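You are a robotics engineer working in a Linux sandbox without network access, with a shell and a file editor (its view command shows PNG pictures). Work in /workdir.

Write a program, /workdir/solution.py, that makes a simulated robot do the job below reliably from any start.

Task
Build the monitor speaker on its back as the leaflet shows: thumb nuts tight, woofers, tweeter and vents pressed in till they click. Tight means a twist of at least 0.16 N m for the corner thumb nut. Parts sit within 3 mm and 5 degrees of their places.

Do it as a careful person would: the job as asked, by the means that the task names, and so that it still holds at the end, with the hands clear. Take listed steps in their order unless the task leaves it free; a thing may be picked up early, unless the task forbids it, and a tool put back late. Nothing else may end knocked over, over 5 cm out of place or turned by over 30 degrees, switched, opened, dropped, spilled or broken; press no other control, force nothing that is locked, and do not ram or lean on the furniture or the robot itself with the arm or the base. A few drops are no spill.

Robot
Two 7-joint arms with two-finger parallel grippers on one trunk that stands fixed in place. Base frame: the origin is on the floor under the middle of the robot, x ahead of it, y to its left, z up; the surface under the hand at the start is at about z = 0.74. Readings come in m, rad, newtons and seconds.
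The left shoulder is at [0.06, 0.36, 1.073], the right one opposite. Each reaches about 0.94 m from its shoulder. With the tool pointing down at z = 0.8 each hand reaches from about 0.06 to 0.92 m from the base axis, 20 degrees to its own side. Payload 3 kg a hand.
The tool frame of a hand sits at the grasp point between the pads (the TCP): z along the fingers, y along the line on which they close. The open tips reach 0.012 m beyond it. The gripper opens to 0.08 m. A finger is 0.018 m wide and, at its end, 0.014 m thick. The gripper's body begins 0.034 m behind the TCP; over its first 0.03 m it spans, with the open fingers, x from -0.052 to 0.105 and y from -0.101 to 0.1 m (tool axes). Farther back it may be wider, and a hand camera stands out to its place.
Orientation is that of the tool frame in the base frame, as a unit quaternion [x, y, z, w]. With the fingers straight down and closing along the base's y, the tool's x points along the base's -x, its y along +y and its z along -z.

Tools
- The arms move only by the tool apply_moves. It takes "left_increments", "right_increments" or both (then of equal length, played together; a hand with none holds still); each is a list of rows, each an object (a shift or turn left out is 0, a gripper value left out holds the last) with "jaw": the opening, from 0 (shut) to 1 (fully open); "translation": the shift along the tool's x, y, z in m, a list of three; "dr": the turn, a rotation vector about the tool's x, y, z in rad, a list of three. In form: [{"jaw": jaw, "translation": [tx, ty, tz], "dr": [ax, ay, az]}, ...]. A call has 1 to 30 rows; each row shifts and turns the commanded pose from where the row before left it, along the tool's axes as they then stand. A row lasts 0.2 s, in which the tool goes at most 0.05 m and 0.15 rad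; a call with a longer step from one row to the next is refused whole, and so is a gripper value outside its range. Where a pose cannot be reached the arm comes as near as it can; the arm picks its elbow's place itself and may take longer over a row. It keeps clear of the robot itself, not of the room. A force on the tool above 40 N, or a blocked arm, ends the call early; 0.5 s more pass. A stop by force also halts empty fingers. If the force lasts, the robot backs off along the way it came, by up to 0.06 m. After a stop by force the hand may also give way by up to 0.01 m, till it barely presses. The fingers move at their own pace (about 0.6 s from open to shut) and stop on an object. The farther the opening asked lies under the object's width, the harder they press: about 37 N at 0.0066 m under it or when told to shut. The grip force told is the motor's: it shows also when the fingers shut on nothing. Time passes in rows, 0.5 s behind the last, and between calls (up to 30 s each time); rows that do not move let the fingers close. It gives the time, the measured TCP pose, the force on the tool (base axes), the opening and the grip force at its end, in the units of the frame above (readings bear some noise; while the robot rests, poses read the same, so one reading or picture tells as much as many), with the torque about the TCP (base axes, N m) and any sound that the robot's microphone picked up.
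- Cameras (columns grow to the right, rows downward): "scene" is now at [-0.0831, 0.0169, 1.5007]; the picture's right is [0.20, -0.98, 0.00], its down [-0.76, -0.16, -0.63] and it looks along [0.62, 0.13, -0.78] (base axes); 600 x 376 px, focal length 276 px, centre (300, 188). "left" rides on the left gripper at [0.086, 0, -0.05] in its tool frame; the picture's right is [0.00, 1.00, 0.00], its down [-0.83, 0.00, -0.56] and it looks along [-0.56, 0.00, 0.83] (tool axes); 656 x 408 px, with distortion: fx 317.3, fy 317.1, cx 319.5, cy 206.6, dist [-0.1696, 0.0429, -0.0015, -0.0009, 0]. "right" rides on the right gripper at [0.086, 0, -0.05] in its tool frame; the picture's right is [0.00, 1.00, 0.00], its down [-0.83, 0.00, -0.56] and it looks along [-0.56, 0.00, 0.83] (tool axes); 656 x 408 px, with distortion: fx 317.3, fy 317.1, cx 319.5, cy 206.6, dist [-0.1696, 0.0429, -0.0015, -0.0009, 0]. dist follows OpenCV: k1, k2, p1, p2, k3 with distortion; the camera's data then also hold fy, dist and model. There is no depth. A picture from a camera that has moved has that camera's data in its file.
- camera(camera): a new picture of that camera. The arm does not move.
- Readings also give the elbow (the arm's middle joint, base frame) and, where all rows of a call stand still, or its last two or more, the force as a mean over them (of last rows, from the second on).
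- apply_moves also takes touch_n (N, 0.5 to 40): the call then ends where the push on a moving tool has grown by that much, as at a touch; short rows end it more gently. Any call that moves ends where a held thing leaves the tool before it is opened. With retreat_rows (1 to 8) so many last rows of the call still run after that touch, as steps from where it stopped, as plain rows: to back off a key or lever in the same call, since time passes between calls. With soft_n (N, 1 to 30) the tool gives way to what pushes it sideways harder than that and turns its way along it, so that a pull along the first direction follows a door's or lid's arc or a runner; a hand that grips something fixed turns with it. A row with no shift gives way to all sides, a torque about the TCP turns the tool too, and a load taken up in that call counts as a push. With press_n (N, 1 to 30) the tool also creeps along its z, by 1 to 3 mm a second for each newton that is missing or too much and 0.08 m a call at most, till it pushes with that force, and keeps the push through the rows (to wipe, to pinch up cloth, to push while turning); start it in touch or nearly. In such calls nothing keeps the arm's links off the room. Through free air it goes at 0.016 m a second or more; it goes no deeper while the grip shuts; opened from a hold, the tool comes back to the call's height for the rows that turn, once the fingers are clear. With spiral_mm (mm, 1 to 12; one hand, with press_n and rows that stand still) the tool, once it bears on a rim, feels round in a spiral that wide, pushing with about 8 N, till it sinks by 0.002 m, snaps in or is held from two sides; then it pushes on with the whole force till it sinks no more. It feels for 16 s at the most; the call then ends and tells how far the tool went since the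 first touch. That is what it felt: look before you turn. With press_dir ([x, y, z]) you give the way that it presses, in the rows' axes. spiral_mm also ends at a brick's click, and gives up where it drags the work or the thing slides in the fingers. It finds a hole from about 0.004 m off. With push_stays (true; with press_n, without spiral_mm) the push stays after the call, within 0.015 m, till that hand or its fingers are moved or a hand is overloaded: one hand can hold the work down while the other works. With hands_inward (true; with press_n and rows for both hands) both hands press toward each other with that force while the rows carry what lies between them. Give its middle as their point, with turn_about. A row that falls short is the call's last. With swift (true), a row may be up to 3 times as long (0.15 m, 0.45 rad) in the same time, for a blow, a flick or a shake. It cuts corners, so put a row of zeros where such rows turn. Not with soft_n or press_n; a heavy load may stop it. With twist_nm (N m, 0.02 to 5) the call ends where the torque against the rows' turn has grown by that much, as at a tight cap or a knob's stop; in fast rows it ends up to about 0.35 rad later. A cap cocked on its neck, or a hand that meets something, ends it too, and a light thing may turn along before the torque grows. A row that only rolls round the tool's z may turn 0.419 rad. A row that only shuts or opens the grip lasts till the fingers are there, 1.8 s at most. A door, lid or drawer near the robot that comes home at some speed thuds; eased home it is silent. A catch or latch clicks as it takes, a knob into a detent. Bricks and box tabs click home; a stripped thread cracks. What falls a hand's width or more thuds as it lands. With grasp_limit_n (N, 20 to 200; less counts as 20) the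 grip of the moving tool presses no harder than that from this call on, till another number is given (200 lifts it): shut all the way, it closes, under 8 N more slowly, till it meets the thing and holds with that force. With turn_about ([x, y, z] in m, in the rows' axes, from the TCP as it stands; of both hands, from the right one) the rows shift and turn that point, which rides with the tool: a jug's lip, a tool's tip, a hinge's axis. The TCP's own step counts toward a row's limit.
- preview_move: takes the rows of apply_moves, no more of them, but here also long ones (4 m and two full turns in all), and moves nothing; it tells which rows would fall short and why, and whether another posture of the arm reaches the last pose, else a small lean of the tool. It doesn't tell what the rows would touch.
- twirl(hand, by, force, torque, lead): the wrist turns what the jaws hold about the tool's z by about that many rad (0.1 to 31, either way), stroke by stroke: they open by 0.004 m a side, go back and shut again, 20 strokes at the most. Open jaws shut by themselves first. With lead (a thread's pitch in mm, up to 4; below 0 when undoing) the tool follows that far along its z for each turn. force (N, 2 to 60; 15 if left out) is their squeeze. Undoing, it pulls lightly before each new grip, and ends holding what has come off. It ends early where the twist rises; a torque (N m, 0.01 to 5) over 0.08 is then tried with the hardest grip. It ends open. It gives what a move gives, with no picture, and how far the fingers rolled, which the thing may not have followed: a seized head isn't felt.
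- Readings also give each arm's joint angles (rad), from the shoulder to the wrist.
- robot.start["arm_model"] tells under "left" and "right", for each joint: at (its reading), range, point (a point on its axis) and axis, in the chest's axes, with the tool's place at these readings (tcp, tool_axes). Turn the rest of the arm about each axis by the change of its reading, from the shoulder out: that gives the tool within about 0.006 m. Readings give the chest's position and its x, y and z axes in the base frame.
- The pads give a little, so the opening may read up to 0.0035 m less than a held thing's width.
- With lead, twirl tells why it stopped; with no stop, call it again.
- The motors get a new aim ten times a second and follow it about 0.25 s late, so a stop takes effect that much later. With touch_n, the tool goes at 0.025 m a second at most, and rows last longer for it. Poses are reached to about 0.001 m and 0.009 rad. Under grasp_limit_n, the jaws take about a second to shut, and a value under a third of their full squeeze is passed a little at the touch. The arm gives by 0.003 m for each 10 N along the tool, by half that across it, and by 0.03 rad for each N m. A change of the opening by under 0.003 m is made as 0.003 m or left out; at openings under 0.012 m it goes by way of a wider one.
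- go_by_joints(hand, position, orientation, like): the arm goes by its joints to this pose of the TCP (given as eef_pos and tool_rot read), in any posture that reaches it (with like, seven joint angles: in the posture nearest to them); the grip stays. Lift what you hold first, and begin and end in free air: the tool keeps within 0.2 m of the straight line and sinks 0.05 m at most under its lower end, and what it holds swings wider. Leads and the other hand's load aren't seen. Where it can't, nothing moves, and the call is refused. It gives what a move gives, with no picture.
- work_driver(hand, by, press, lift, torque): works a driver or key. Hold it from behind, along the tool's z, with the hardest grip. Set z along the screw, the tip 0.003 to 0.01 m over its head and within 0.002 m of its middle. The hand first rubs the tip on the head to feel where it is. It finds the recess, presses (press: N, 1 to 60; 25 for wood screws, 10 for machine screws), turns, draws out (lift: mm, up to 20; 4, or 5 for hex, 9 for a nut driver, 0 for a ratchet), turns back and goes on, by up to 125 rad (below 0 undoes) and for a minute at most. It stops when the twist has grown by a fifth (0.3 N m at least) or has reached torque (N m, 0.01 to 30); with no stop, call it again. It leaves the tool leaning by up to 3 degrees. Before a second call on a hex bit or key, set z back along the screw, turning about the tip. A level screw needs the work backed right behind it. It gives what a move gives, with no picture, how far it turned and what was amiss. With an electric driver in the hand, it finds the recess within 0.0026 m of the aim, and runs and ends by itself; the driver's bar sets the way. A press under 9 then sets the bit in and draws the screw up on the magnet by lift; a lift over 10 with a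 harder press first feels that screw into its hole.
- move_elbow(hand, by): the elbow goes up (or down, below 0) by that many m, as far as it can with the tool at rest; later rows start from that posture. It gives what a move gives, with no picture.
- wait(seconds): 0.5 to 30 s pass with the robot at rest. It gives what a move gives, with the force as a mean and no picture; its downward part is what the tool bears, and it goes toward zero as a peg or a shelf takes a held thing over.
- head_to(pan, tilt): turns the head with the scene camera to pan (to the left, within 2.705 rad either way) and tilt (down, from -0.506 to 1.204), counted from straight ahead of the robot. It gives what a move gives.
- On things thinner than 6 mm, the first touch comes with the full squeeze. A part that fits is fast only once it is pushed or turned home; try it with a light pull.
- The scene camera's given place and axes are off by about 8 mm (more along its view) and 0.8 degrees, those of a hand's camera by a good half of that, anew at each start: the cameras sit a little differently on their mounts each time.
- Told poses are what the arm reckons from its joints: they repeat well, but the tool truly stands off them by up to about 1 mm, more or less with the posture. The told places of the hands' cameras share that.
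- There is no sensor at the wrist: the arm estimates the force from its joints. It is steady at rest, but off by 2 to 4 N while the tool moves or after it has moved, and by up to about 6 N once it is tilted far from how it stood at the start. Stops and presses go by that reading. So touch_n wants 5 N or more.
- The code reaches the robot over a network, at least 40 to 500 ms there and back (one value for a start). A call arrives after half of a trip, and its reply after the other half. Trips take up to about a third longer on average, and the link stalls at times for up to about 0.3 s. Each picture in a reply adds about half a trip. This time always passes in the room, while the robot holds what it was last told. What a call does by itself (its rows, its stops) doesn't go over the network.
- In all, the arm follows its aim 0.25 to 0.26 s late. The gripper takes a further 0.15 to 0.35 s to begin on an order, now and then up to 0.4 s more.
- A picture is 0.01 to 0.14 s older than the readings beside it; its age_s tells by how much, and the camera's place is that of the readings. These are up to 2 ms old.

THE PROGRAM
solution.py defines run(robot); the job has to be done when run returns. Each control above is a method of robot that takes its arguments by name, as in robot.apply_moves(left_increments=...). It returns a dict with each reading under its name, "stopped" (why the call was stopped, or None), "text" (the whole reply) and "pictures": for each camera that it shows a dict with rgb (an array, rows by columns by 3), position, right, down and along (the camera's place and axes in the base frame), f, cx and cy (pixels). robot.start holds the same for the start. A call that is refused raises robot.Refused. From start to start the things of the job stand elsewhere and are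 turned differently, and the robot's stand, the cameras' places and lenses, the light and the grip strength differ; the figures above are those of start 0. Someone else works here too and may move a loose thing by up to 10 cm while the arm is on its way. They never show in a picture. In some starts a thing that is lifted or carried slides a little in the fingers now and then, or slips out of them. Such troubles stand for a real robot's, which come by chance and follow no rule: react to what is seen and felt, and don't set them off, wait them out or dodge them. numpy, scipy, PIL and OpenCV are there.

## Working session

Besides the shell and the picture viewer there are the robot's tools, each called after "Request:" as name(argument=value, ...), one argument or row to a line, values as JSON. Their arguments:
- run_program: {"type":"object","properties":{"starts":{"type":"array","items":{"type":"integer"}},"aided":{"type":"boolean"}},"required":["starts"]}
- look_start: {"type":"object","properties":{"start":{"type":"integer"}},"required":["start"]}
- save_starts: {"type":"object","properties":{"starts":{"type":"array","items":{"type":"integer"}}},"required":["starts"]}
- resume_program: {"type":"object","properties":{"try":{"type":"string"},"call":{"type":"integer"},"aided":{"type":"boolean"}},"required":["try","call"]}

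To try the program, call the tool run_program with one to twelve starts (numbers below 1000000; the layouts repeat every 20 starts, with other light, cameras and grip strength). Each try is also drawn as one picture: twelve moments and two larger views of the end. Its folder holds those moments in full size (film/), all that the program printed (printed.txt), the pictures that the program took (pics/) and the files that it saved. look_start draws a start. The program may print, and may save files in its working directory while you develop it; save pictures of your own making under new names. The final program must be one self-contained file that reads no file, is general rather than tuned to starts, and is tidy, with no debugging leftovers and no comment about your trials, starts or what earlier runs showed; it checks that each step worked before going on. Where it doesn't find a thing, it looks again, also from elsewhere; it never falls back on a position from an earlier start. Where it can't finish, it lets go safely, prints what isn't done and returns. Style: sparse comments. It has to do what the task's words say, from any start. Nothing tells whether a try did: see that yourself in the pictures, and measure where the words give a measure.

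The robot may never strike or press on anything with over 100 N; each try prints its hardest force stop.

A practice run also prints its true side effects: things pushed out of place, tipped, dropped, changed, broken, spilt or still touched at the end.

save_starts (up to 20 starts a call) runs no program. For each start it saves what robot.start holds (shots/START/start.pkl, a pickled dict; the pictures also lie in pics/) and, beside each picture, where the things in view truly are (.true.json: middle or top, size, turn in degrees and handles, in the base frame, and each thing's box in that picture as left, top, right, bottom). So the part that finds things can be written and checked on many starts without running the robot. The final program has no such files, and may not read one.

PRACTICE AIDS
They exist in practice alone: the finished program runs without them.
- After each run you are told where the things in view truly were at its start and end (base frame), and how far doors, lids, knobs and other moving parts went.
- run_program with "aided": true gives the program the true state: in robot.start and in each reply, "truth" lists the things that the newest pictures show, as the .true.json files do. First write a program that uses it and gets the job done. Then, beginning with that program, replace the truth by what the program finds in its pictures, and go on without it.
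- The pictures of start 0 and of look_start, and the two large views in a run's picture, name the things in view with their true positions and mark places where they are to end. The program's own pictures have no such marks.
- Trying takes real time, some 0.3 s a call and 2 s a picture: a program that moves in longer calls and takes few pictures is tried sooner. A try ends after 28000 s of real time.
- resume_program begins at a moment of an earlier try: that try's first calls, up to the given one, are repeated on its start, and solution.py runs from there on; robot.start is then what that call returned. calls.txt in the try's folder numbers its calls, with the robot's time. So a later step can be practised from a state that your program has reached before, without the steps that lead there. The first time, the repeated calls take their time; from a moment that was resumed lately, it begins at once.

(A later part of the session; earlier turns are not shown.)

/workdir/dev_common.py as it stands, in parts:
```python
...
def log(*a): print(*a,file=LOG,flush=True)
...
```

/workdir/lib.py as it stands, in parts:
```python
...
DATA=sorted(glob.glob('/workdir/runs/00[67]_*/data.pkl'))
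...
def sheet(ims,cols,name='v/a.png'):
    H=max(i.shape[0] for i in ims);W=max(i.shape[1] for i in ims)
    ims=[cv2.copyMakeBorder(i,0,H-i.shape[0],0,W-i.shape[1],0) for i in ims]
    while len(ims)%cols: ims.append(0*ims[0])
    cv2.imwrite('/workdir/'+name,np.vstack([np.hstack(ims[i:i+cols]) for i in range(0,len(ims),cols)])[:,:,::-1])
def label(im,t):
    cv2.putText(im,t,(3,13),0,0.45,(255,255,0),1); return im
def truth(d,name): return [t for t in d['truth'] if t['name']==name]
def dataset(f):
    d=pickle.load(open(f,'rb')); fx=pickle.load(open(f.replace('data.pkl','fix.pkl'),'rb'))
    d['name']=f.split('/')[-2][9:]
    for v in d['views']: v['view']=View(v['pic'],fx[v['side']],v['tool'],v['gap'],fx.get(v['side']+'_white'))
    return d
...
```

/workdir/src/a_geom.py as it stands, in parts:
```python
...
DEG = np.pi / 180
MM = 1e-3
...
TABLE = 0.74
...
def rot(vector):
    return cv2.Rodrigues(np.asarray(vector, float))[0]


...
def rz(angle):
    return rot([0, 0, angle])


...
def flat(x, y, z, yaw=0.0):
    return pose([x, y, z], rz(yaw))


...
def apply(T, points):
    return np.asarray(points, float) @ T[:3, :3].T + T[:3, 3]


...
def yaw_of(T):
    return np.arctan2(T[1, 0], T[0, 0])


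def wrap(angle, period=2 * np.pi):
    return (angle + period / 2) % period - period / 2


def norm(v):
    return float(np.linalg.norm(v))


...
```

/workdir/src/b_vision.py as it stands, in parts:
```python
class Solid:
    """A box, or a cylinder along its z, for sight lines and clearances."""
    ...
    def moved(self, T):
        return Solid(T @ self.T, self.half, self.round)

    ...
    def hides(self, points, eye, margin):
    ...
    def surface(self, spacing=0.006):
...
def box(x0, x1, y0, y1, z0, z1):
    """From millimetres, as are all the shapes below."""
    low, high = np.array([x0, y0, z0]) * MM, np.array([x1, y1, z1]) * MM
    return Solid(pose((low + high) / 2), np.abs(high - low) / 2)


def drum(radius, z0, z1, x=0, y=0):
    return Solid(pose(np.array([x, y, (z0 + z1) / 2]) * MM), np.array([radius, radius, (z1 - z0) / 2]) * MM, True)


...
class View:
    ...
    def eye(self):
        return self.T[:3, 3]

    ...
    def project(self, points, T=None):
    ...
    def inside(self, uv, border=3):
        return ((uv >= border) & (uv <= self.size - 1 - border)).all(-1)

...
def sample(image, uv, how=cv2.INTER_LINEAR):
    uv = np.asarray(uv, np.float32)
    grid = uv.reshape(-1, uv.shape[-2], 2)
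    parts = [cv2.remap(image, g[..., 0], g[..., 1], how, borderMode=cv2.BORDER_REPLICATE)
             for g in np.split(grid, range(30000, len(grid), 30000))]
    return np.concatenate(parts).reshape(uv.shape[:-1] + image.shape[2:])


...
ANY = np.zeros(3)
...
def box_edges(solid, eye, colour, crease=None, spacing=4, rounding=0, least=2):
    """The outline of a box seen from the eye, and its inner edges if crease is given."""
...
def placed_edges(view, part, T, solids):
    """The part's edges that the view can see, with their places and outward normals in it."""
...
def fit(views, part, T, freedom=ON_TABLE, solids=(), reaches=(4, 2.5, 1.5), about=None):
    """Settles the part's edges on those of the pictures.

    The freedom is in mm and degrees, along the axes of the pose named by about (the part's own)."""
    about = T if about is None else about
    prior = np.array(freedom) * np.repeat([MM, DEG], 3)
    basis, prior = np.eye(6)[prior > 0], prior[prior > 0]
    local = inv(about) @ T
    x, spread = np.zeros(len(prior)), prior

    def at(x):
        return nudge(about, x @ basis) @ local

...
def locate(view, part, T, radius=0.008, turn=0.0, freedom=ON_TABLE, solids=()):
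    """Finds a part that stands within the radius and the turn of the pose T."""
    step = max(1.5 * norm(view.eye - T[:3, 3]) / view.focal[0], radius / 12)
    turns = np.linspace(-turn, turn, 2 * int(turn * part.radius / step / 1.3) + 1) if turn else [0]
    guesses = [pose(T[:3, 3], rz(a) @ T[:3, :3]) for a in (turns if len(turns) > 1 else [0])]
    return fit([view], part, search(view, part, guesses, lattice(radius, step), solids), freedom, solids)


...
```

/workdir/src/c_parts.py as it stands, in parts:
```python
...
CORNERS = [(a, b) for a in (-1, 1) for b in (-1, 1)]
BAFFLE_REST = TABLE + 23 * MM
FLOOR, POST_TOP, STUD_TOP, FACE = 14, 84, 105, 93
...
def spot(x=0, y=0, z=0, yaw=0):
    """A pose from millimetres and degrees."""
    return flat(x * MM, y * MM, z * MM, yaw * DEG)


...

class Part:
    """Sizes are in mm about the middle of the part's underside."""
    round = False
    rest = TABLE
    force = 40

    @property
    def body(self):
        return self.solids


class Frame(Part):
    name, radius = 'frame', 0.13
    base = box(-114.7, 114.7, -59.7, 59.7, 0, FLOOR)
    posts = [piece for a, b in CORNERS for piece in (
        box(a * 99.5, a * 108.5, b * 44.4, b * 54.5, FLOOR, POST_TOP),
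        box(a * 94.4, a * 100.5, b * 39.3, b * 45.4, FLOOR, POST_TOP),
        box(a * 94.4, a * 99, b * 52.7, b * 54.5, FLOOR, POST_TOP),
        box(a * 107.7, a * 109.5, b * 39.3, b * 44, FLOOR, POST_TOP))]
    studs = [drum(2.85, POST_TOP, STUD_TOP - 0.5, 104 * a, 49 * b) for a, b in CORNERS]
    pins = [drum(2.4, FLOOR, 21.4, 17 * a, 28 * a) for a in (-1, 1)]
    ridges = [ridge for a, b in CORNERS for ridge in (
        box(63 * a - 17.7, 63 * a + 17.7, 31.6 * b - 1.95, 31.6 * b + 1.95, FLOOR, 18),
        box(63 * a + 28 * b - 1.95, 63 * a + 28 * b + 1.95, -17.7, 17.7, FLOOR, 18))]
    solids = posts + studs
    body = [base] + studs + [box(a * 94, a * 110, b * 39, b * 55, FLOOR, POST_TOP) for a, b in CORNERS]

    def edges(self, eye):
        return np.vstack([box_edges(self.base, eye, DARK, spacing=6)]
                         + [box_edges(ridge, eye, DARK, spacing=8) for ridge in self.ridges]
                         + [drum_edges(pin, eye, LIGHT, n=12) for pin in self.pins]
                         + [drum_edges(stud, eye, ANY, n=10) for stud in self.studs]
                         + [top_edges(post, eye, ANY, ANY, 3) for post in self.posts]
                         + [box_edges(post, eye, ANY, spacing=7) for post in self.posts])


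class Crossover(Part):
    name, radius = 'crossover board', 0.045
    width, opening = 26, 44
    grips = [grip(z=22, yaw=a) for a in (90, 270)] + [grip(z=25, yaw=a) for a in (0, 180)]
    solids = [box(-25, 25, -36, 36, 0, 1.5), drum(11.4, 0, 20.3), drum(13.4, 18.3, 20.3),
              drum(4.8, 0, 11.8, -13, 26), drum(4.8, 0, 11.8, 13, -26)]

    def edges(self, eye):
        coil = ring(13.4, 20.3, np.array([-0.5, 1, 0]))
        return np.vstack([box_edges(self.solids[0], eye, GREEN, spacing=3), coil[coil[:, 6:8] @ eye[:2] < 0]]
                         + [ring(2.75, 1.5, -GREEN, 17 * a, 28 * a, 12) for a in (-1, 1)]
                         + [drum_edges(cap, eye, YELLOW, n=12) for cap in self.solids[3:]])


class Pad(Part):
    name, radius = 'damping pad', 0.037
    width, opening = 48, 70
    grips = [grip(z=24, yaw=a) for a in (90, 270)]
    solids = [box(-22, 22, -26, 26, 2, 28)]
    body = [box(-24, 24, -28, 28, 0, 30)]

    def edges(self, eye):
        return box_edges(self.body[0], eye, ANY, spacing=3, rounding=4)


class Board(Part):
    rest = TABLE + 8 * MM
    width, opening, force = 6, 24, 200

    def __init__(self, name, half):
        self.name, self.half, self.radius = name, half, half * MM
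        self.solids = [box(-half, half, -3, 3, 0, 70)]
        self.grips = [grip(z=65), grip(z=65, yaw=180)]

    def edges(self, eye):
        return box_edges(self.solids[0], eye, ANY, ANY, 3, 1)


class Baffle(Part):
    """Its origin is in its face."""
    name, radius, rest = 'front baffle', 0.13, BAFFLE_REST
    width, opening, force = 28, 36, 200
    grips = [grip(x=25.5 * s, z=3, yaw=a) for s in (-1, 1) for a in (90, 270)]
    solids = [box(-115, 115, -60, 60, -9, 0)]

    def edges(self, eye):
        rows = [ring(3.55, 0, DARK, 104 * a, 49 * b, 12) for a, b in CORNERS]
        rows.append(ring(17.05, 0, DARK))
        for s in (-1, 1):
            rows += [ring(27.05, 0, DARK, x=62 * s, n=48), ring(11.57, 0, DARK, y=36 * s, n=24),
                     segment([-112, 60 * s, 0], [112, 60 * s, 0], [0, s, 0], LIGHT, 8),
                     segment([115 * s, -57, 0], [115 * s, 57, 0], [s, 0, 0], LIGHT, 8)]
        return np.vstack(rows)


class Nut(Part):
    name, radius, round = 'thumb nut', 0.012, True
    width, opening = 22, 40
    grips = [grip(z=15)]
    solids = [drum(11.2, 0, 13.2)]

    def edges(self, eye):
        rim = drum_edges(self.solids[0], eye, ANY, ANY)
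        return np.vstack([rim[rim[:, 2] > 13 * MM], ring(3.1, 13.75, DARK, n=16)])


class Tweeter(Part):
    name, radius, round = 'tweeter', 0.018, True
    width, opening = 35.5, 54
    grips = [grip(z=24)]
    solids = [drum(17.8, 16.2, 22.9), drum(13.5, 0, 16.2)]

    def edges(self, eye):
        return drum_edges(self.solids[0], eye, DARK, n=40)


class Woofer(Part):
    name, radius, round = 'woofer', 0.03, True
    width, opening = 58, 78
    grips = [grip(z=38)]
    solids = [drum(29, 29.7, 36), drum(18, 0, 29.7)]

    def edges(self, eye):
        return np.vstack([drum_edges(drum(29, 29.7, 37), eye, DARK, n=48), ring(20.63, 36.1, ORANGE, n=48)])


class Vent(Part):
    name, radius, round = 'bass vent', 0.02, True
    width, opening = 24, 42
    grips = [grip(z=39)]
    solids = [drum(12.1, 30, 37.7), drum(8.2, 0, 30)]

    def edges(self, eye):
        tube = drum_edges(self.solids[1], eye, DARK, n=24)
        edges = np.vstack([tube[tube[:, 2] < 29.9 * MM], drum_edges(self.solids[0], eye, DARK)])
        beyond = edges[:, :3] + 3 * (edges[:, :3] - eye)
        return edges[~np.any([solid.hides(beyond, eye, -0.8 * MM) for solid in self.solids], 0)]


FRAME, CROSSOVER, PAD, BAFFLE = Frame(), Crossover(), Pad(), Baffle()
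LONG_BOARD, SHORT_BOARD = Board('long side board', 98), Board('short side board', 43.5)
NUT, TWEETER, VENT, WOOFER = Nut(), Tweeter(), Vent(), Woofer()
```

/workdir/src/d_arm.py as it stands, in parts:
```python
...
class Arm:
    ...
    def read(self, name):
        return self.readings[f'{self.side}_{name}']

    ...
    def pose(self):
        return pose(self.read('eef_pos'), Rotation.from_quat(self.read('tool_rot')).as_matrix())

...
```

```bash
cd /workdir && python - <<'E'
import re
s=open('src/b_vision.py').read()
s=s.replace('''    The freedom is in mm and degrees, along the axes of the pose named by about (the part's own)."""
    about = T if about is None else about''','''    The freedom is in mm and degrees, along the base's axes or those of the pose named by about."""
    about = pose(T[:3, 3]) if about is None else about''')
open('src/b_vision.py','w').write(s)

s=open('src/c_parts.py').read()
s=s.replace('''class Part:
    """Sizes are in mm about the middle of the part's underside."""
    round = False
    rest = TABLE
    force = 40
''','''def beyond(x, y, half_x, half_y):
    return np.maximum(np.abs(x) - half_x, np.abs(y) - half_y)


def between(value, low, high):
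    return (low <= value) & (value <= high)


class Part:
    """Sizes are in mm about the middle of the part's underside.

    Its signs pair regions, seen from above at its level, with the tints that they have or lack."""
    round = False
    rest = spot()
    turns = range(0, 180, 10)
    count, force = 1, 40
''')
s=s.replace('''    body = [base] + studs + [box(a * 94, a * 110, b * 39, b * 55, FLOOR, POST_TOP) for a, b in CORNERS]
''','''    body = [base] + studs + [box(a * 94, a * 110, b * 39, b * 55, FLOOR, POST_TOP) for a, b in CORNERS]
    level, turns = FLOOR, range(0, 180, 5)

    def signs(self, x, y):
        out = beyond(x, y, 115, 60)
        return [(out < -20, 'slate', True), (between(out, -12, 0), 'slate', True),
                (between(out, 2, 14), 'slate', False)]
''')
s=s.replace('''              drum(4.8, 0, 11.8, -13, 26), drum(4.8, 0, 11.8, 13, -26)]
''','''              drum(4.8, 0, 11.8, -13, 26), drum(4.8, 0, 11.8, 13, -26)]
    level = 2

    def signs(self, x, y):
        out, r = beyond(x, y, 25, 36), np.hypot(x, y)
        return [((out < 0) & (r > 18), 'green', True), (r < 10, 'green', False),
                (between(out, 2, 10), 'green', False)]
''')
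s=s.replace('''    body = [box(-24, 24, -28, 28, 0, 30)]
''','''    body = [box(-24, 24, -28, 28, 0, 30)]
    count, level = 2, 28

    def signs(self, x, y):
        out = beyond(x, y, 24, 28)
        return [(out < -10, 'felt', True), (between(out, -8, 0), 'felt', True),
                (between(out, 2, 10), 'felt', False), (between(out, 12, 22), 'felt', False)]
''')
s=s.replace('''class Board(Part):
    rest = TABLE + 8 * MM
''','''class Board(Part):
''')
s=s.replace('''class Baffle(Part):
    """Its origin is in its face."""
    name, radius, rest = 'front baffle', 0.13, BAFFLE_REST
''','''class Rack(Part):
    """With the boards in it."""
    name, radius = 'board rack', 0.12
    slots = [spot(0, 45, 8), spot(0, 0, 8), spot(-58, -45, 8), spot(58, -45, 8)]
    body = [box(-105, 105, -59.5, 59.5, 0, 26)]
    level, turns = 26, range(0, 360, 5)

    def __init__(self, boards):
        self.boards = boards
        self.solids = ([box(-105, 105, -59.5, 59.5, 0, 8)]
                       + [box(-105, 105, y + 3.8 * s, y + 11.4 * s, 8, 25.5) for y in (-45, 0, 45) for s in (-1, 1)]
                       + [board.solids[0].moved(slot) for board, slot in zip(boards, self.slots)])

    def signs(self, x, y):
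        out = beyond(x, y, 105, 60)
        return [(out < -20, 'wood', True), (between(out, -12, 0), 'wood', True),
                (between(out, 4, 30), 'wood', False)]

    def edges(self, eye):
        return np.vstack([box_edges(solid, eye, ANY, ANY, 8) for solid in self.solids])


class Baffle(Part):
    """Its origin is in its face."""
    name, radius, rest = 'front baffle', 0.13, spot(z=23)
''')
s=s.replace('''    solids = [box(-115, 115, -60, 60, -9, 0)]
''','''    solids = [box(-115, 115, -60, 60, -9, 0)]
    level, turns = 23, range(0, 180, 5)

    def signs(self, x, y):
        out, r = beyond(x, y, 115, 60), np.hypot(np.abs(x) - 62, y)
        return [((out < 0) & (r > 30) & (np.abs(x) > 20), 'cream', True), (r < 25, 'cream', False),
                (between(out, 2, 12), 'cream', False)]
''')
s=s.replace('''    solids = [drum(11.2, 0, 13.2)]
''','''    solids = [drum(11.2, 0, 13.2)]
    count, level, turns = 4, 13.5, [0]

    def signs(self, x, y):
        r = np.hypot(x, y)
        return [(r < 2.5, 'pit', True), (between(r, 5, 9), 'steel', True), (between(r, 18, 24), 'bare', True)]
''')
s=s.replace('''    solids = [drum(17.8, 16.2, 22.9), drum(13.5, 0, 16.2)]
''','''    solids = [drum(17.8, 16.2, 22.9), drum(13.5, 0, 16.2)]
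    level, turns = 23, [0]

    def signs(self, x, y):
        r = np.hypot(x, y)
        return [(between(r, 11, 17), 'black', True), (between(r, 20, 28), 'black', False)]
''')
s=s.replace('''    solids = [drum(29, 29.7, 36), drum(18, 0, 29.7)]
''','''    solids = [drum(29, 29.7, 36), drum(18, 0, 29.7)]
    count, level, turns = 2, 36, [0]

    def signs(self, x, y):
        r = np.hypot(x, y)
        return [(between(r, 8, 19), 'wood', True), (between(r, 22, 28), 'black', True)]
''')
s=s.replace('''    solids = [drum(12.1, 30, 37.7), drum(8.2, 0, 30)]
''','''    solids = [drum(12.1, 30, 37.7), drum(8.2, 0, 30)]
    rest = pose([0, 0, 11 * MM], rot([0, 82.5 * DEG, 0])) @ spot(z=-19)
    count, level, turns = 2, 12, range(0, 360, 15)

    def signs(self, x, y):
        out = np.minimum(beyond(x, y, 19, 8), beyond(x - 15, y, 4, 12))
        return [(out < 0, 'black', True), (between(out, 2, 6), 'black', False),
                (between(out, 8, 14), 'black', False)]
''')
s=s.replace("beyond = edges[:, :3] + 3 * (edges[:, :3] - eye)\n        return edges[~np.any([solid.hides(beyond,","behind = edges[:, :3] + 3 * (edges[:, :3] - eye)\n        return edges[~np.any([solid.hides(behind,")
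s=s.replace("NUT, TWEETER, VENT, WOOFER =","RACK = Rack([LONG_BOARD, LONG_BOARD, SHORT_BOARD, SHORT_BOARD])\nNUT, TWEETER, VENT, WOOFER =")
open('src/c_parts.py','w').write(s)
E
cat > src/d_find.py <<'E'


# ---------------------------------------------------------------- finding things

def ramp(value, zero, one):
    return np.clip((value - zero) / (one - zero), 0, 1)


class Thing:
    """A part and where it is."""

    def __init__(self, part, T):
        self.part, self.T = part, T

    @property
    def p(self):
        return self.T[:3, 3]

    @property
    def body(self):
        return [solid.moved(self.T) for solid in self.part.body]

    @property
    def solids(self):
        return [solid.moved(self.T) for solid in self.part.solids]


class Plan:
    """Pictures merged into maps of the table from above, without what the solids cover."""
    CELL = 2 * MM
    X, Y = np.meshgrid(np.arange(0.2, 1.0, CELL), np.arange(-0.62, 0.62, CELL), indexing='ij')

    def __init__(self, views, solids=(), leaflets=()):
        self.views, self.solids = views, list(solids)
        self.open = np.ones(self.X.shape, bool)
        for x, y0, y1 in leaflets:
            spread = 0.01 + 0.3 * (self.X - x)
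            self.open &= ~((self.X > x - 0.006) & between(self.Y, y0 - spread, y1 + spread))
        self.masks = [self.unblocked(view) for view in views]

    def unblocked(self, view):
        mask = np.ones(view.rgb.shape[:2], np.uint8)
        for solid in view.blockers + self.solids:
            points = Solid(solid.T, solid.half + 3 * MM, solid.round).surface(0.015)
            uv = view.project(points[(points - view.eye) @ view.T[:3, 2] > 0.02])
            if len(uv) > 2:
                cv2.fillConvexPoly(mask, cv2.convexHull(np.round(uv).astype(np.int32)), 0)
        return mask

    def tints(self, level):
        """How far each cell, at that height, has each tint, and which cells are seen at all."""
        points = np.dstack([self.X, self.Y, np.full(self.X.shape, TABLE + level * MM)])
        total, weights = np.zeros(points.shape), np.zeros(self.X.shape)
        for view, mask in zip(self.views, self.masks):
            uv = view.project(points)
            seen = view.inside(uv) & (sample(mask, uv, cv2.INTER_NEAREST) > 0) & self.open
            weight = seen / ((points - view.eye) ** 2).sum(-1) ** 5
            total += sample(cv2.GaussianBlur(view.image, (0, 0), 0.7), uv) * weight[..., None]
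            weights += weight
        seen = weights > 0
        total[~seen], weights[~seen] = 1, 1
        r, g, b = np.log(np.maximum(total / weights[..., None], 0.02)).astype(np.float32).transpose(2, 0, 1)
        light, warm, green = (r + g + b) / 3, r - b, g - (r + b) / 2
        grey = ramp(np.abs(warm), 0.4, 0.2) * ramp(green, 0.25, 0.12)
        return seen, {
            'slate': grey * ramp(light, -0.25, -0.45),
            'black': grey * ramp(light, -0.45, -0.75),
            'steel': grey * ramp(light, -0.6, -0.3) * ramp(warm, 0.15, 0.05),
            'bare': ramp(np.abs(warm), 0.2, 0.1) * ramp(np.abs(green), 0.2, 0.1)
            * ramp(light, -0.7, -0.5) * ramp(light, 0.45, 0.3),
            'pit': ramp(cv2.GaussianBlur(light, (0, 0), 2) - light, 0.03, 0.3),
            'felt': ramp(warm, 0.02, 0.09) * ramp(warm, 0.4, 0.3) * ramp(light, -0.25, -0.05),
            'cream': ramp(warm, 0.04, 0.12) * ramp(warm, 0.5, 0.35) * ramp(light, -0.05, 0.15),
            'wood': ramp(warm, 0.1, 0.3) * ramp(green, 0.35, 0.2) * np.maximum(ramp(light, 0.1, -0.1), warm > 0.5),
            'green': ramp(green, 0.12, 0.28)}

    def matches(self, part, count, lift=0.0):
        """The poses at which the maps look most like the part, the best first."""
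        seen, tints = self.tints(part.level + lift / MM)
        n = int((part.radius + 0.035) / self.CELL)
        a, b = np.mgrid[-n:n + 1, -n:n + 1] * self.CELL / MM
        best, best_turn = np.zeros(self.X.shape), np.zeros(self.X.shape)
        for turn in np.array(part.turns) * DEG:
            c, s, score = np.cos(turn), np.sin(turn), 1
            for region, tint, has in part.signs(c * a + s * b, c * b - s * a):
                found = np.where(seen, tints[tint] if has else 1 - tints[tint], 0.3 if has else 0.85)
                score = score * cv2.filter2D(found.astype(np.float32), -1, region / np.float32(region.sum()))
            best_turn[score > best] = turn
            best = np.maximum(best, score)
        poses = []
        while len(poses) < count and best.max() > 0.08:
            i = np.unravel_index(best.argmax(), best.shape)
            poses.append((best[i], flat(self.X[i], self.Y[i], TABLE + lift, best_turn[i]) @ part.rest))
            best[np.hypot(self.X - self.X[i], self.Y - self.Y[i]) < max(0.02, part.radius / 2)] = 0
        return poses

    def find(self, part, lift=0.0):
        """Fits of the part wherever its colours and edges agree with the pictures, the best first."""
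        found = []
        for score, T in self.matches(part, part.count + 3, lift):
            fits = [self.confirm(part, pose(T[:3, 3], turn @ T[:3, :3]))
                    for turn in ([np.eye(3), rz(np.pi)] if part is RACK else [np.eye(3)])]
            best = max(fits, key=lambda f: f.share)
            best.score = score
            found.append(best)
        return sorted(found, key=lambda f: -f.share * f.score ** 0.5)

    def confirm(self, part, T):
        def sight(view):
            return len(placed_edges(view, part, T, self.solids)[0]) / norm(view.eye - T[:3, 3]) ** 1.5

        views = sorted(self.views, key=sight, reverse=True)[:2]
        turn = 0 if len(part.turns) == 1 else 1.2 * (part.turns[1] - part.turns[0]) * DEG
        radius = 0.005 + 0.12 * part.radius
        return max((locate(view, part, T, radius, turn, solids=self.solids) for view in views),
                   key=lambda f: f.share * f.count / (f.count + 15))

    def leaflets(self):
        """The front edge of each leaflet that stands on the table: x, and y from and to."""
        seen, tints = self.tints(0)
        paper = cv2.morphologyEx((tints['cream'] > 0.5).astype(np.uint8), cv2.MORPH_OPEN, np.ones((2, 2)))
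        count, labels = cv2.connectedComponents(paper)
        found = []
        for k in np.flatnonzero(np.bincount(labels.ravel())[1:] > 1200) + 1:
            x, y = self.X[labels == k], self.Y[labels == k]
            front = np.percentile(x, 1)
            near = y[x < front + 0.04]
            if np.ptp(near) > 0.08:
                found.append((front - 0.003, near.min(), near.max()))
        return found
E
git mv 2>/dev/null; mv src/d_arm.py src/e_arm.py
cat > t_f1.py <<'E'
from lib import *
import time
def err(d,part,f):
    tt=[t for t in d['truth'] if t['name'].endswith(part.name)]
    if part is RACK: tt=sorted(truth(d,'long side board'),key=lambda t:t['centre'][0])[:1]
    p=f.T[:3,3] if part is not VENT else apply(f.T,[0,0,.019])
    if not tt: return '?'
    t=min(tt,key=lambda t:norm(np.array(t['centre'][:2])-p[:2])); e=norm(np.array(t['centre'][:2])-p[:2])*1e3
    a=wrap(yaw_of(f.T)-t['yaw']*DEG,np.pi if part is not RACK else 2*np.pi)/DEG
    return ('%.0f'%e+('' if part.round else '/%.0f'%a)) if e<15 else 'X'
for k in map(int,sys.argv[1:]):
    d=dataset(DATA[k]); V=[v['view'] for v in d['views'] if v['tag']=='survey']; solids=[]; leaf=[]; out=[]; t0=time.time()
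    for part in (BAFFLE,FRAME,RACK,WOOFER,CROSSOVER,PAD,TWEETER,VENT,NUT):
        if part is WOOFER: leaf=Plan(V,solids).leaflets(); print(d['name'],'leaflets',np.array(leaf).round(3).tolist())
        F=Plan(V,solids,leaf).find(part)
        out.append('%s %s'%(part.name[-6:],' '.join('%s[%.2f %.2f]'%(err(d,part,f),f.score,f.share)+(' ||' if i==part.count-1 else '') for i,f in enumerate(F[:part.count+1]))))
        for f in F[:part.count]:
            t=Thing(part,f.T); solids+=t.body+(t.solids[-4:] if part is RACK else [])
    print('   '+'\n   '.join([' ; '.join(out[:3]),' ; '.join(out[3:6]),' ; '.join(out[6:])]),'%.0fs'%(time.time()-t0))
E
python t_f1.py 0 1 2 3
```

```text
22 leaflets [[0.731, -0.17, 0.246]]
   baffle 2/0[0.98 1.00] || X[0.43 0.44] ; frame 1/-0[0.71 0.73] || X[0.36 0.32] ; d rack 2/-1[0.94 0.84] || X[0.45 0.64]
   woofer ?[0.74 1.00] ?[0.73 1.00] || ?[0.39 0.30] ;  board 2/-0[0.85 0.97] || X[0.35 0.37] ; ng pad 1/-1[0.95 0.88] 2/-0[0.89 0.83] || X[0.33 0.80]
   weeter 2[0.96 1.00] || X[0.64 0.58] ; s vent 1[0.95 0.99] 1[0.79 0.99] || X[0.70 0.44] ; mb nut 1[1.00 1.00] 1[0.99 1.00] 0[0.99 1.00] 1[0.99 0.98] || X[0.48 0.50] 19s
23 leaflets []
   baffle 1/0[0.94 1.00] || X[0.46 0.41] ; frame 1/0[0.63 0.72] || X[0.49 0.36] ; d rack 1/0[0.89 0.83] || X[0.45 0.39]
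   woofer ?[0.73 0.99] ?[0.68 0.99] || ?[0.38 0.31] ;  board 1/0[0.83 0.98] || X[0.36 0.31] ; ng pad 1/-0[0.88 0.96] 0/-1[0.84 0.96] || X[0.35 0.65]
   weeter 1[0.87 1.00] || X[0.60 0.57] ; s vent 1[0.79 1.00] 1[0.66 1.00] || X[0.68 0.81] ; mb nut 1[0.99 1.00] 1[1.00 0.98] 0[0.93 1.00] 1[0.91 0.92] || X[0.65 0.90] 20s
27 leaflets []
   baffle 1/0[0.99 1.00] || X[0.46 0.30] ; frame 1/-0[0.67 0.77] || X[0.23 0.29] ; d rack 1/-1[0.86 0.84] || X[0.40 0.59]
   woofer ?[0.81 1.00] ?[0.75 1.00] || ?[0.38 0.26] ;  board 1/-0[0.77 1.00] || X[0.34 0.35] ; ng pad 0/0[0.93 0.92] 1/0[0.77 0.97] || 11/-0[0.30 0.57]
   weeter 1[0.96 1.00] || X[0.57 0.93] ; s vent 1[0.95 0.99] 1[0.89 0.99] || X[0.72 0.51] ; mb nut 1[1.00 1.00] 1[1.00 1.00] 1[1.00 1.00] 1[1.00 1.00] || X[0.70 0.54] 20s
24 leaflets []
   baffle 1/0[0.97 1.00] || X[0.46 0.33] ; frame 0/-0[0.69 0.78] || X[0.40 0.24] ; d rack 1/1[0.93 0.81] || X[0.48 0.43]
   woofer ?[0.77 1.00] ?[0.63 1.00] || ?[0.38 0.22] ;  board 0/0[0.81 0.96] || X[0.31 0.59] ; ng pad 1/0[0.88 0.96] 1/0[0.82 0.85] || 11/0[0.29 0.65]
   weeter 1[0.91 1.00] || X[0.60 0.54] ; s vent 1[0.96 0.97] 1[0.88 1.00] || X[0.67 0.59] ; mb nut 1[1.00 1.00] 2[0.96 1.00] 0[0.94 1.00] 2[0.91 0.94] || X[0.62 0.75] 20s
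```

```bash
cd /workdir && (python t_f1.py 4 5 6 7 > /tmp/a.txt & python t_f1.py 8 9 10 11 > /tmp/b.txt; wait; cat /tmp/a.txt /tmp/b.txt | cut -c1-220)
cat > t_f2.py <<'E'
from lib import *
ims=[]
for k in range(12):
    d=dataset(DATA[k]); V=[v['view'] for v in d['views'] if v['tag']=='survey']; P=Plan(V)
    seen,t=P.tints(0); im=np.dstack([t['cream'],t['felt'],t['bare']*seen]); ims.append(label((im[::-1,::-1]*255).astype(np.uint8)[::2,::2].copy(),d['name']))
sheet(ims,4)
E
python t_f2.py
```

```text
25 leaflets [[0.875, 0.152, 0.46]]
   baffle 1/0[0.98 1.00] || X[0.46 0.43] ; frame 1/0[0.54 0.74] || X[0.35 0.29] ; d rack 1/0[0.71 0.87] || X[0.53 0.34]
   woofer ?[0.67 1.00] ?[0.54 1.00] || ?[0.41 0.26] ;  board 1/1[0.82 0.98] || X[0.42 0.29] ; ng pad 1/-1[0.95 0.97] 1/0[0.87 0.88] || X[0.33 0.65]
   weeter 2[0.92 1.00] || X[0.58 0.50] ; s vent 1[0.91 1.00] 2[0.82 1.00] || X[0.65 0.55] ; mb nut 1[1.00 1.00] 1[0.94 1.00] 0[1.00 0.94] 1[0.95 0.94] || X[0.56 0.77] 22s
28 leaflets [[0.721, -0.128, 0.292], [0.767, 0.18, 0.288]]
   baffle 1/0[0.95 1.00] || X[0.50 0.37] ; frame 2/1[0.66 0.72] || X[0.40 0.37] ; d rack 3/1[0.92 0.72] || X[0.48 0.53]
   woofer ?[0.76 1.00] ?[0.67 1.00] || ?[0.43 0.32] ;  board 1/-0[0.85 0.99] || X[0.32 0.30] ; ng pad 0/1[0.86 1.00] 1/1[0.76 0.90] || X[0.30 0.75]
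   weeter 1[0.95 1.00] || X[0.53 0.59] ; s vent 1[0.94 0.99] 2[0.91 1.00] || X[0.70 0.48] ; mb nut 1[1.00 1.00] 1[1.00 1.00] 2[1.00 1.00] 1[1.00 1.00] || X[0.61 0.44] 21s
29 leaflets []
   baffle 1/-0[0.97 1.00] || X[0.46 0.34] ; frame 1/0[0.68 0.70] || X[0.40 0.27] ; d rack 1/0[0.71 0.82] || X[0.43 0.37]
   woofer ?[0.75 0.99] ?[0.62 0.99] || ?[0.49 0.43] ;  board 1/0[0.70 0.95] || X[0.35 0.29] ; ng pad 1/0[0.82 1.00] 0/-0[0.54 0.92] || X[0.34 0.82]
   weeter 1[0.90 1.00] || X[0.57 0.55] ; s vent 2[0.89 0.96] 1[0.84 0.93] || X[0.75 0.58] ; mb nut 2[1.00 1.00] 2[1.00 0.98] 1[0.89 1.00] 1[1.00 0.83] || X[0.59 0.67] 22s
30 leaflets [[0.747, -0.546, -0.434], [0.785, 0.206, 0.314]]
   baffle 1/-0[0.96 0.99] || X[0.46 0.29] ; frame 2/0[0.47 0.63] || X[0.34 0.18] ; d rack 1/1[0.82 0.80] || X[0.46 0.25]
   woofer ?[0.69 1.00] ?[0.52 1.00] || ?[0.37 0.21] ;  board 2/-0[0.92 0.98] || X[0.38 0.69] ; ng pad 0/-0[0.88 1.00] 2/0[0.89 0.97] || X[0.40 0.52]
   weeter 0[0.84 1.00] || X[0.54 0.36] ; s vent 1[0.92 1.00] 0[0.78 1.00] || X[0.71 0.46] ; mb nut 1[1.00 1.00] 1[1.00 1.00] 1[1.00 1.00] 1[0.98 1.00] || X[0.61 0.62] 20s
33 leaflets []
   baffle 1/-0[0.99 1.00] || X[0.42 0.45] ; frame 1/-1[0.69 0.78] || X[0.32 0.46] ; d rack 3/-1[0.85 0.81] || X[0.47 0.71]
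   woofer ?[0.65 1.00] ?[0.60 1.00] || ?[0.47 0.25] ;  board 3/-1[0.85 0.98] || X[0.35 0.36] ; ng pad 1/-1[0.87 1.00] 3/-1[0.92 0.90] || X[0.34 0.67]
   weeter 1[0.96 1.00] || X[0.66 0.80] ; s vent 1[0.88 1.00] 3[0.79 1.00] || X[0.69 0.75] ; mb nut 1[1.00 1.00] 1[1.00 1.00] 1[1.00 1.00] 2[0.94 0.96] || X[0.65 0.67] 21s
34 leaflets []
   baffle 1/0[0.98 1.00] || X[0.42 0.34] ; frame 1/-0[0.52 0.77] || X[0.41 0.21] ; d rack 1/1[0.89 0.77] || X[0.46 0.24]
   woofer ?[0.80 1.00] ?[0.80 1.00] || ?[0.32 0.42] ;  board 1/0[0.90 0.98] || X[0.37 0.25] ; ng pad 1/-0[0.78 0.96] 1/0[0.85 0.89] || X[0.29 0.76]
   weeter 1[0.97 1.00] || X[0.49 0.41] ; s vent 1[0.95 1.00] 2[0.85 1.00] || X[0.65 0.55] ; mb nut 0[1.00 1.00] 1[1.00 1.00] 2[1.00 1.00] 1[1.00 1.00] || X[0.77 0.44] 20s
36 leaflets [[0.731, -0.146, 0.146], [0.733, -0.274, -0.15]]
   baffle 1/-0[0.96 1.00] || X[0.44 0.46] ; frame 1/-0[0.77 0.72] || X[0.38 0.21] ; d rack 0/-0[0.96 0.73] || X[0.67 0.34]
   woofer ?[0.82 1.00] ?[0.71 1.00] || ?[0.29 0.27] ;  board 1/-0[0.92 0.98] || X[0.32 0.31] ; ng pad 1/1[0.91 0.89] 2/-1[0.92 0.88] || 11/0[0.31 0.60]
   weeter 0[0.91 1.00] || X[0.60 0.57] ; s vent 1[0.95 1.00] 1[0.81 1.00] || X[0.61 0.45] ; mb nut 1[1.00 1.00] 1[1.00 1.00] 0[1.00 1.00] 0[0.98 1.00] || X[0.53 0.52] 22s
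39 leaflets []
   baffle 1/-0[0.93 1.00] || X[0.55 0.35] ; frame 1/1[0.73 0.77] || X[0.39 0.25] ; d rack 0/-0[0.53 0.79] || X[0.42 0.26]
   woofer ?[0.75 1.00] ?[0.75 1.00] || ?[0.51 0.17] ;  board 2/-0[0.63 0.99] || X[0.38 0.38] ; ng pad 0/0[0.95 0.98] 0/-0[0.86 0.97] || X[0.30 0.81]
   weeter 1[0.96 1.00] || X[0.57 0.61] ; s vent 1[0.91 0.97] 0[0.80 1.00] || X[0.70 0.58] ; mb nut 1[1.00 1.00] 1[1.00 1.00] 1[1.00 1.00] 0[0.95 0.90] || X[0.68 0.75] 21s
```

View /workdir/v/a.png

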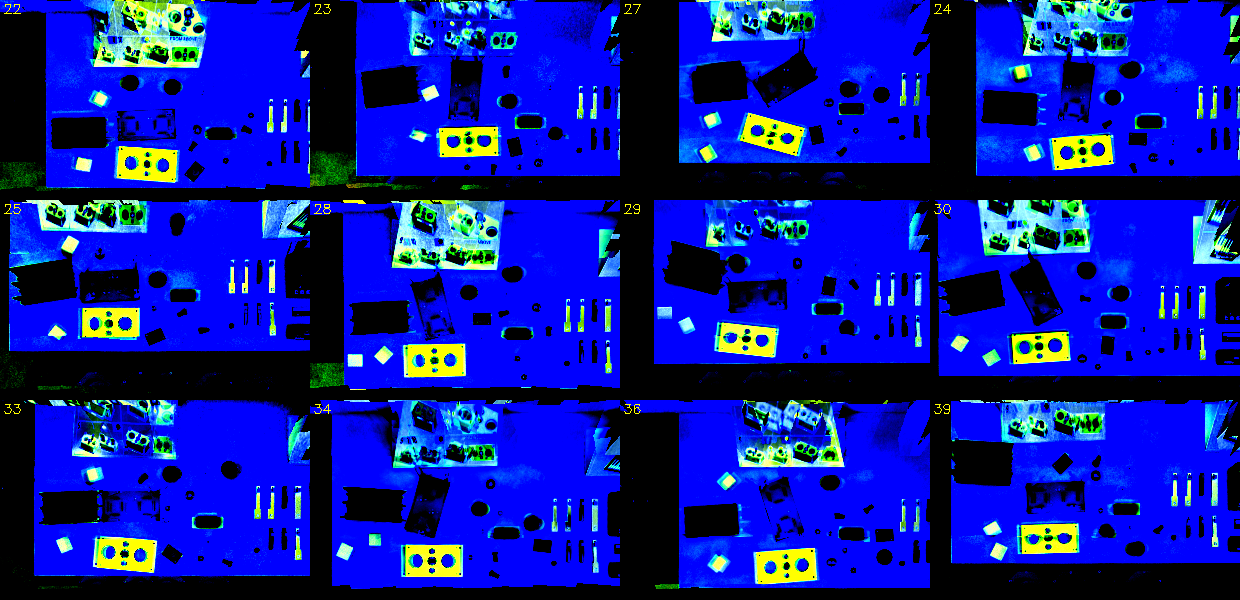

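```bash
cd /workdir && python - <<'E'
s=open('src/d_find.py').read()
i=s.index('    def leaflets(self):')
s=s[:i]+'''    def clutter(self):
        """Where something unknown lies, and where the table is free."""
        seen, tints = self.tints(12)
        other = cv2.morphologyEx((tints['bare'] < 0.5).astype(np.uint8), cv2.MORPH_OPEN, np.ones((3, 3))) > 0
        return np.c_[self.X[other], self.Y[other]], seen & ~other
'''
s=s.replace('''    def __init__(self, views, solids=(), leaflets=()):
        self.views, self.solids = views, list(solids)
        self.open = np.ones(self.X.shape, bool)
        for x, y0, y1 in leaflets:
            spread = 0.01 + 0.3 * (self.X - x)
            self.open &= ~((self.X > x - 0.006) & between(self.Y, y0 - spread, y1 + spread))
''','''    def __init__(self, views, solids=()):
        self.views, self.solids = views, list(solids)
''')
s=s.replace(" > 0) & self.open"," > 0)")
s=s.replace('''        return seen, {
''','''        paper = cv2.blur(light + 2 * np.clip(warm, -0.2, 0.2), (5, 1))
        detail = cv2.blur(np.abs(light - cv2.GaussianBlur(light, (0, 0), 3)), (9, 9))
        return seen, {
            'step': ramp(np.roll(paper, -2, 0) - np.roll(paper, 2, 0), 0.02, 0.15),
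            'print': ramp(detail, 0.015, 0.05),
''')
s=s.replace('''        for score, T in self.matches(part, part.count + 3, lift):
''','''        matches = self.matches(part, part.count + 3, lift)
        for score, T in [m for m in matches if m[0] > 0.55 * matches[0][0]]:
''')
open('src/d_find.py','w').write(s)
s=open('src/c_parts.py').read()
s=s.replace("level, turns = 26, range(0, 360, 5)","level, turns = 26, range(0, 180, 5)")
s=s.replace('''class Baffle(Part):''','''class Leaflet(Part):
    """It leans back from its front edge."""
    name, radius = 'leaflet', 0.22
    solids = [box(-4, 60, -222, 222, 0, 310).moved(pose(R=rot([0, 20 * DEG, 0]))), box(0, 200, -222, 222, 0, 5)]
    level, turns = 0, range(-4, 5)

    def signs(self, x, y):
        return [(beyond(x, y, 2, 208) < 0, 'step', True), (beyond(x - 50, y, 35, 200) < 0, 'print', True),
                (beyond(x, np.abs(y) - 230, 2, 16) < 0, 'step', False)]


class Baffle(Part):''')
s=s.replace("FRAME, CROSSOVER, PAD, BAFFLE = Frame(), Crossover(), Pad(), Baffle()","LEAFLET, FRAME, CROSSOVER, PAD, BAFFLE = Leaflet(), Frame(), Crossover(), Pad(), Baffle()")
open('src/c_parts.py','w').write(s)
E
cat > t_f2.py <<'E'
from lib import *
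ims=[]
for k in range(12):
    d=dataset(DATA[k]); V=[v['view'] for v in d['views'] if v['tag']=='survey']; P=Plan(V)
    M=P.matches(LEAFLET,2); print(d['name'],[(round(float(s),2),T[:2,3].round(3).tolist(),round(yaw_of(T)/DEG)) for s,T in M])
    P=Plan(V,Thing(LEAFLET,M[0][1]).body)
    pts,free=P.clutter(); seen,t=P.tints(0); im=np.dstack([t['print']*seen,t['step']*seen,free]); ims.append(label((im[::-1,::-1]*255).astype(np.uint8)[::2,::2].copy(),d['name']))
sheet(ims,4)
E
python t_f2.py; grep -v "^  #.*{} " runs/011_start0/log.txt | cut -c1-190 | head -70
```

```text
22 [(0.98, [0.728, 0.034], 0), (0.68, [0.858, 0.004], 0)]
23 [(0.95, [0.778, 0.006], -1), (0.6, [0.924, 0.086], 0)]
27 [(0.98, [0.84, 0.044], 2), (0.55, [0.836, 0.154], 0)]
24 [(0.97, [0.774, 0.038], 0), (0.63, [0.916, 0.042], 0)]
25 [(0.95, [0.872, 0.24], 0), (0.61, [0.666, 0.618], 0)]
28 [(0.94, [0.724, 0.082], 0), (0.58, [0.722, -0.028], -3)]
29 [(0.97, [0.816, 0.066], 0), (0.59, [0.812, 0.192], 3)]
30 [(0.94, [0.784, 0.192], 1), (0.67, [0.74, -0.62], 0)]
33 [(0.97, [0.766, 0.122], -2), (0.64, [0.91, 0.1], -3)]
34 [(0.97, [0.732, 0.08], 0), (0.56, [0.518, 0.426], -4)]
36 [(0.97, [0.728, -0.07], 0), (0.63, [0.86, -0.034], 0)]
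39 [(0.71, [0.834, 0.104], 0), (0.62, [0.77, 0.49], -4)]
  #4 apply_moves l {'touch_n': 8} [655.4 385.4 815. ] [1.1 0.  1. ] gap 24.5 0N 
  #5 apply_moves l {'grasp_limit_n': 200} [655.6 385.4 815.1] [1.6 0.3 1.2] gap 5.4 37N 
loc frame [-0.95 -0.54  0.  ] [0.   0.   0.52] share 0.63 n 117 001_frame
loc frame [1.29 0.57 0.46] [ 0.    0.   -0.43] share 0.62 n 342 002_frame
side [-0.12 -0.15  2.83] [ 0.05 -0.36 -0.1 ] share 0.59 n 100 in frame [  1.09 -49.33 110.37] [-0.04  0.12 -0.17] 003_side
goal [546.62 140.45 821.43]
  #11 apply_moves l {'touch_n': 8} [546.5 140.  894. ] [-0.9  1.4  1.6] gap 5.4 37N 
loc frame [1.29 0.69 0.36] [ 0.    0.   -0.21] share 0.66 n 309 004_frame
side [ 0.12 -0.25 -0.9 ] [ 0.15 -0.37 -0.03] share 0.63 n 125 in frame [ -0.03 -49.69  87.07] [-0.26  0.32  0.35] 005_side
  #13 apply_moves l {'touch_n': 8} [546.5 139.8 884.6] [-0.6  0.5  2.6] gap 5.4 37N 
loc frame [1.16 0.72 0.29] [ 0.    0.   -0.06] share 0.68 n 304 006_frame
side [-0.04 -0.08 -0.22] [0.16 0.18 0.13] share 0.62 n 113 in frame [ -0.27 -49.5   77.89] [-0.01  0.73  0.14] 007_side
  #15 apply_moves l {'touch_n': 8} [547.1 140.4 821. ] [-1.   1.4  2. ] gap 5.4 37N stopped in row 14 (left hand): TOUCH
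off [ 0.03  0.23 -0.47] [-0.14  0.23 -0.02]
loc frame [ 1.32  5.59 -2.61] [ 0.    0.   -0.46] share 0.62 n 192 008_frame
side [-4.38 -0.07  0.86] [ 0.07 -1.99  0.04] share 0.54 n 69 in frame [  6.21 -49.04  13.37] [-0.09 -1.58 -0.15] 009_side
  #20 apply_moves l {'touch_n': 8} [565.9 443.2 814.7] [-1.5  1.1  2.4] gap 24.5 0N 
  #21 apply_moves l {'grasp_limit_n': 200} [565.9 443.1 814.8] [-1.5  1.2  2.5] gap 5.4 37N 
loc frame [ 0.74 -0.73  0.  ] [ 0.    0.   -0.11] share 0.70 n 255 010_frame
loc frame [-1.04  1.61 -0.62] [ 0.    0.   -0.41] share 0.59 n 236 011_frame
side [ 1.92 -0.01  1.54] [-0.06 -0.67  0.03] share 0.71 n 93 in frame [103.72  -0.89 111.26] [ 0.58 -0.3  90.27] 012_side
goal [601.94  38.4  820.12]
  #27 apply_moves l {'touch_n': 8} [601.7  38.4 892.5] [-0.6  0.7  2.8] gap 5.4 37N 
loc frame [-1.21  1.31  0.56] [ 0.    0.   -0.35] share 0.59 n 212 013_frame
side [-0.32  0.03  1.6 ] [ 0.05 -1.33 -0.01] share 0.67 n 86 in frame [103.93   1.58  84.35] [ 1.05 -1.   90.39] 014_side
  #29 apply_moves l {'touch_n': 8} [601.7  37.5 886.1] [-0.9  2.4  1.2] gap 5.4 37N 
loc frame [-1.5   1.55 -0.01] [ 0.   0.  -0.4] share 0.60 n 232 015_frame
side [-0.67  0.07 -0.37] [-0.04  1.82  0.03] share 0.67 n 76 in frame [104.14  -1.58  78.41] [-1.04  1.92 90.47] 016_side
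  #31 apply_moves l {'touch_n': 8} [601.1  38.  821.7] [-3.  -0.2  3.4] gap 5.4 37N stopped in row 14 (left hand): TOUCH
off [ 0.6  -0.32  0.05] [-0.27 -0.17 -0.4 ]
loc frame [-1.99  1.65  0.15] [ 0.    0.   -0.39] share 0.68 n 113 017_frame
side [-1.1  -0.03 -0.2 ] [ 0.03  2.11 -0.  ] share 0.49 n 23 in frame [103.96  -3.26  14.32] [-2.73  3.18 90.33] 018_side
  #36 apply_moves l {'touch_n': 8} [569.3 328.1 813.6] [-2.7  2.5  1.9] gap 24.1 0N 
  #37 apply_moves l {'grasp_limit_n': 200} [569.  328.2 813.5] [-3.8  2.7  1.3] gap 5.4 37N 
loc frame [0.04 1.74 0.  ] [ 0.    0.   -0.01] share 0.66 n 175 019_frame
loc frame [ 0.27  0.25 -0.6 ] [ 0.    0.   -0.22] share 0.63 n 250 020_frame
side [ 0.53 -0.02  0.12] [-0.04 -0.34  0.1 ] share 0.64 n 84 in frame [-104.88   -0.58  113.58] [ 0.12 -0.05 89.75] 021_side
goal [591.74 246.11 818.72]
  #43 apply_moves l {'touch_n': 8} [593.3 246.5 892. ] [-0.9  1.5  1.3] gap 5.4 37N 
loc frame [ 0.2   0.14 -0.63] [ 0.    0.   -0.22] share 0.63 n 232 022_frame
side [ 0.56  0.01 -0.03] [-0.09 -0.1   0.09] share 0.67 n 87 in frame [-104.48    1.25   86.91] [ 0.27 -0.06 89.66] 023_side
  #45 apply_moves l {'touch_n': 8} [593.8 247.  889.6] [-1.8  1.5  4.4] gap 5.4 37N stopped in row 16 (left hand): TOUCH
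loc frame [ 0.26  0.02 -0.79] [ 0.    0.   -0.22] share 0.67 n 247 024_frame
side [ 0.33 -0.03 -0.43] [-0.02 -0.25  0.08] share 0.64 n 81 in frame [-104.82    1.35   84.95] [ 0.13 -0.06 89.57] 025_side
  #47 apply_moves l {'touch_n': 8} [594.1 247.2 889.4] [-1.2 -0.9  0.4] gap 5.4 37N stopped in row 2 (left hand): TOUCH
off [ -1.31   0.81 -70.73] [ 0.09 -0.09  0.12]
loc frame [ 0.2   0.97 -0.62] [ 0.    0.   -0.26] share 0.55 n 201 026_frame
side [ 0.69 -0.06  0.53] [-0.   -0.24  0.07] share 0.62 n 78 in frame [-104.8     1.5    84.22] [ 0.4  -0.51 89.74] 027_side
```

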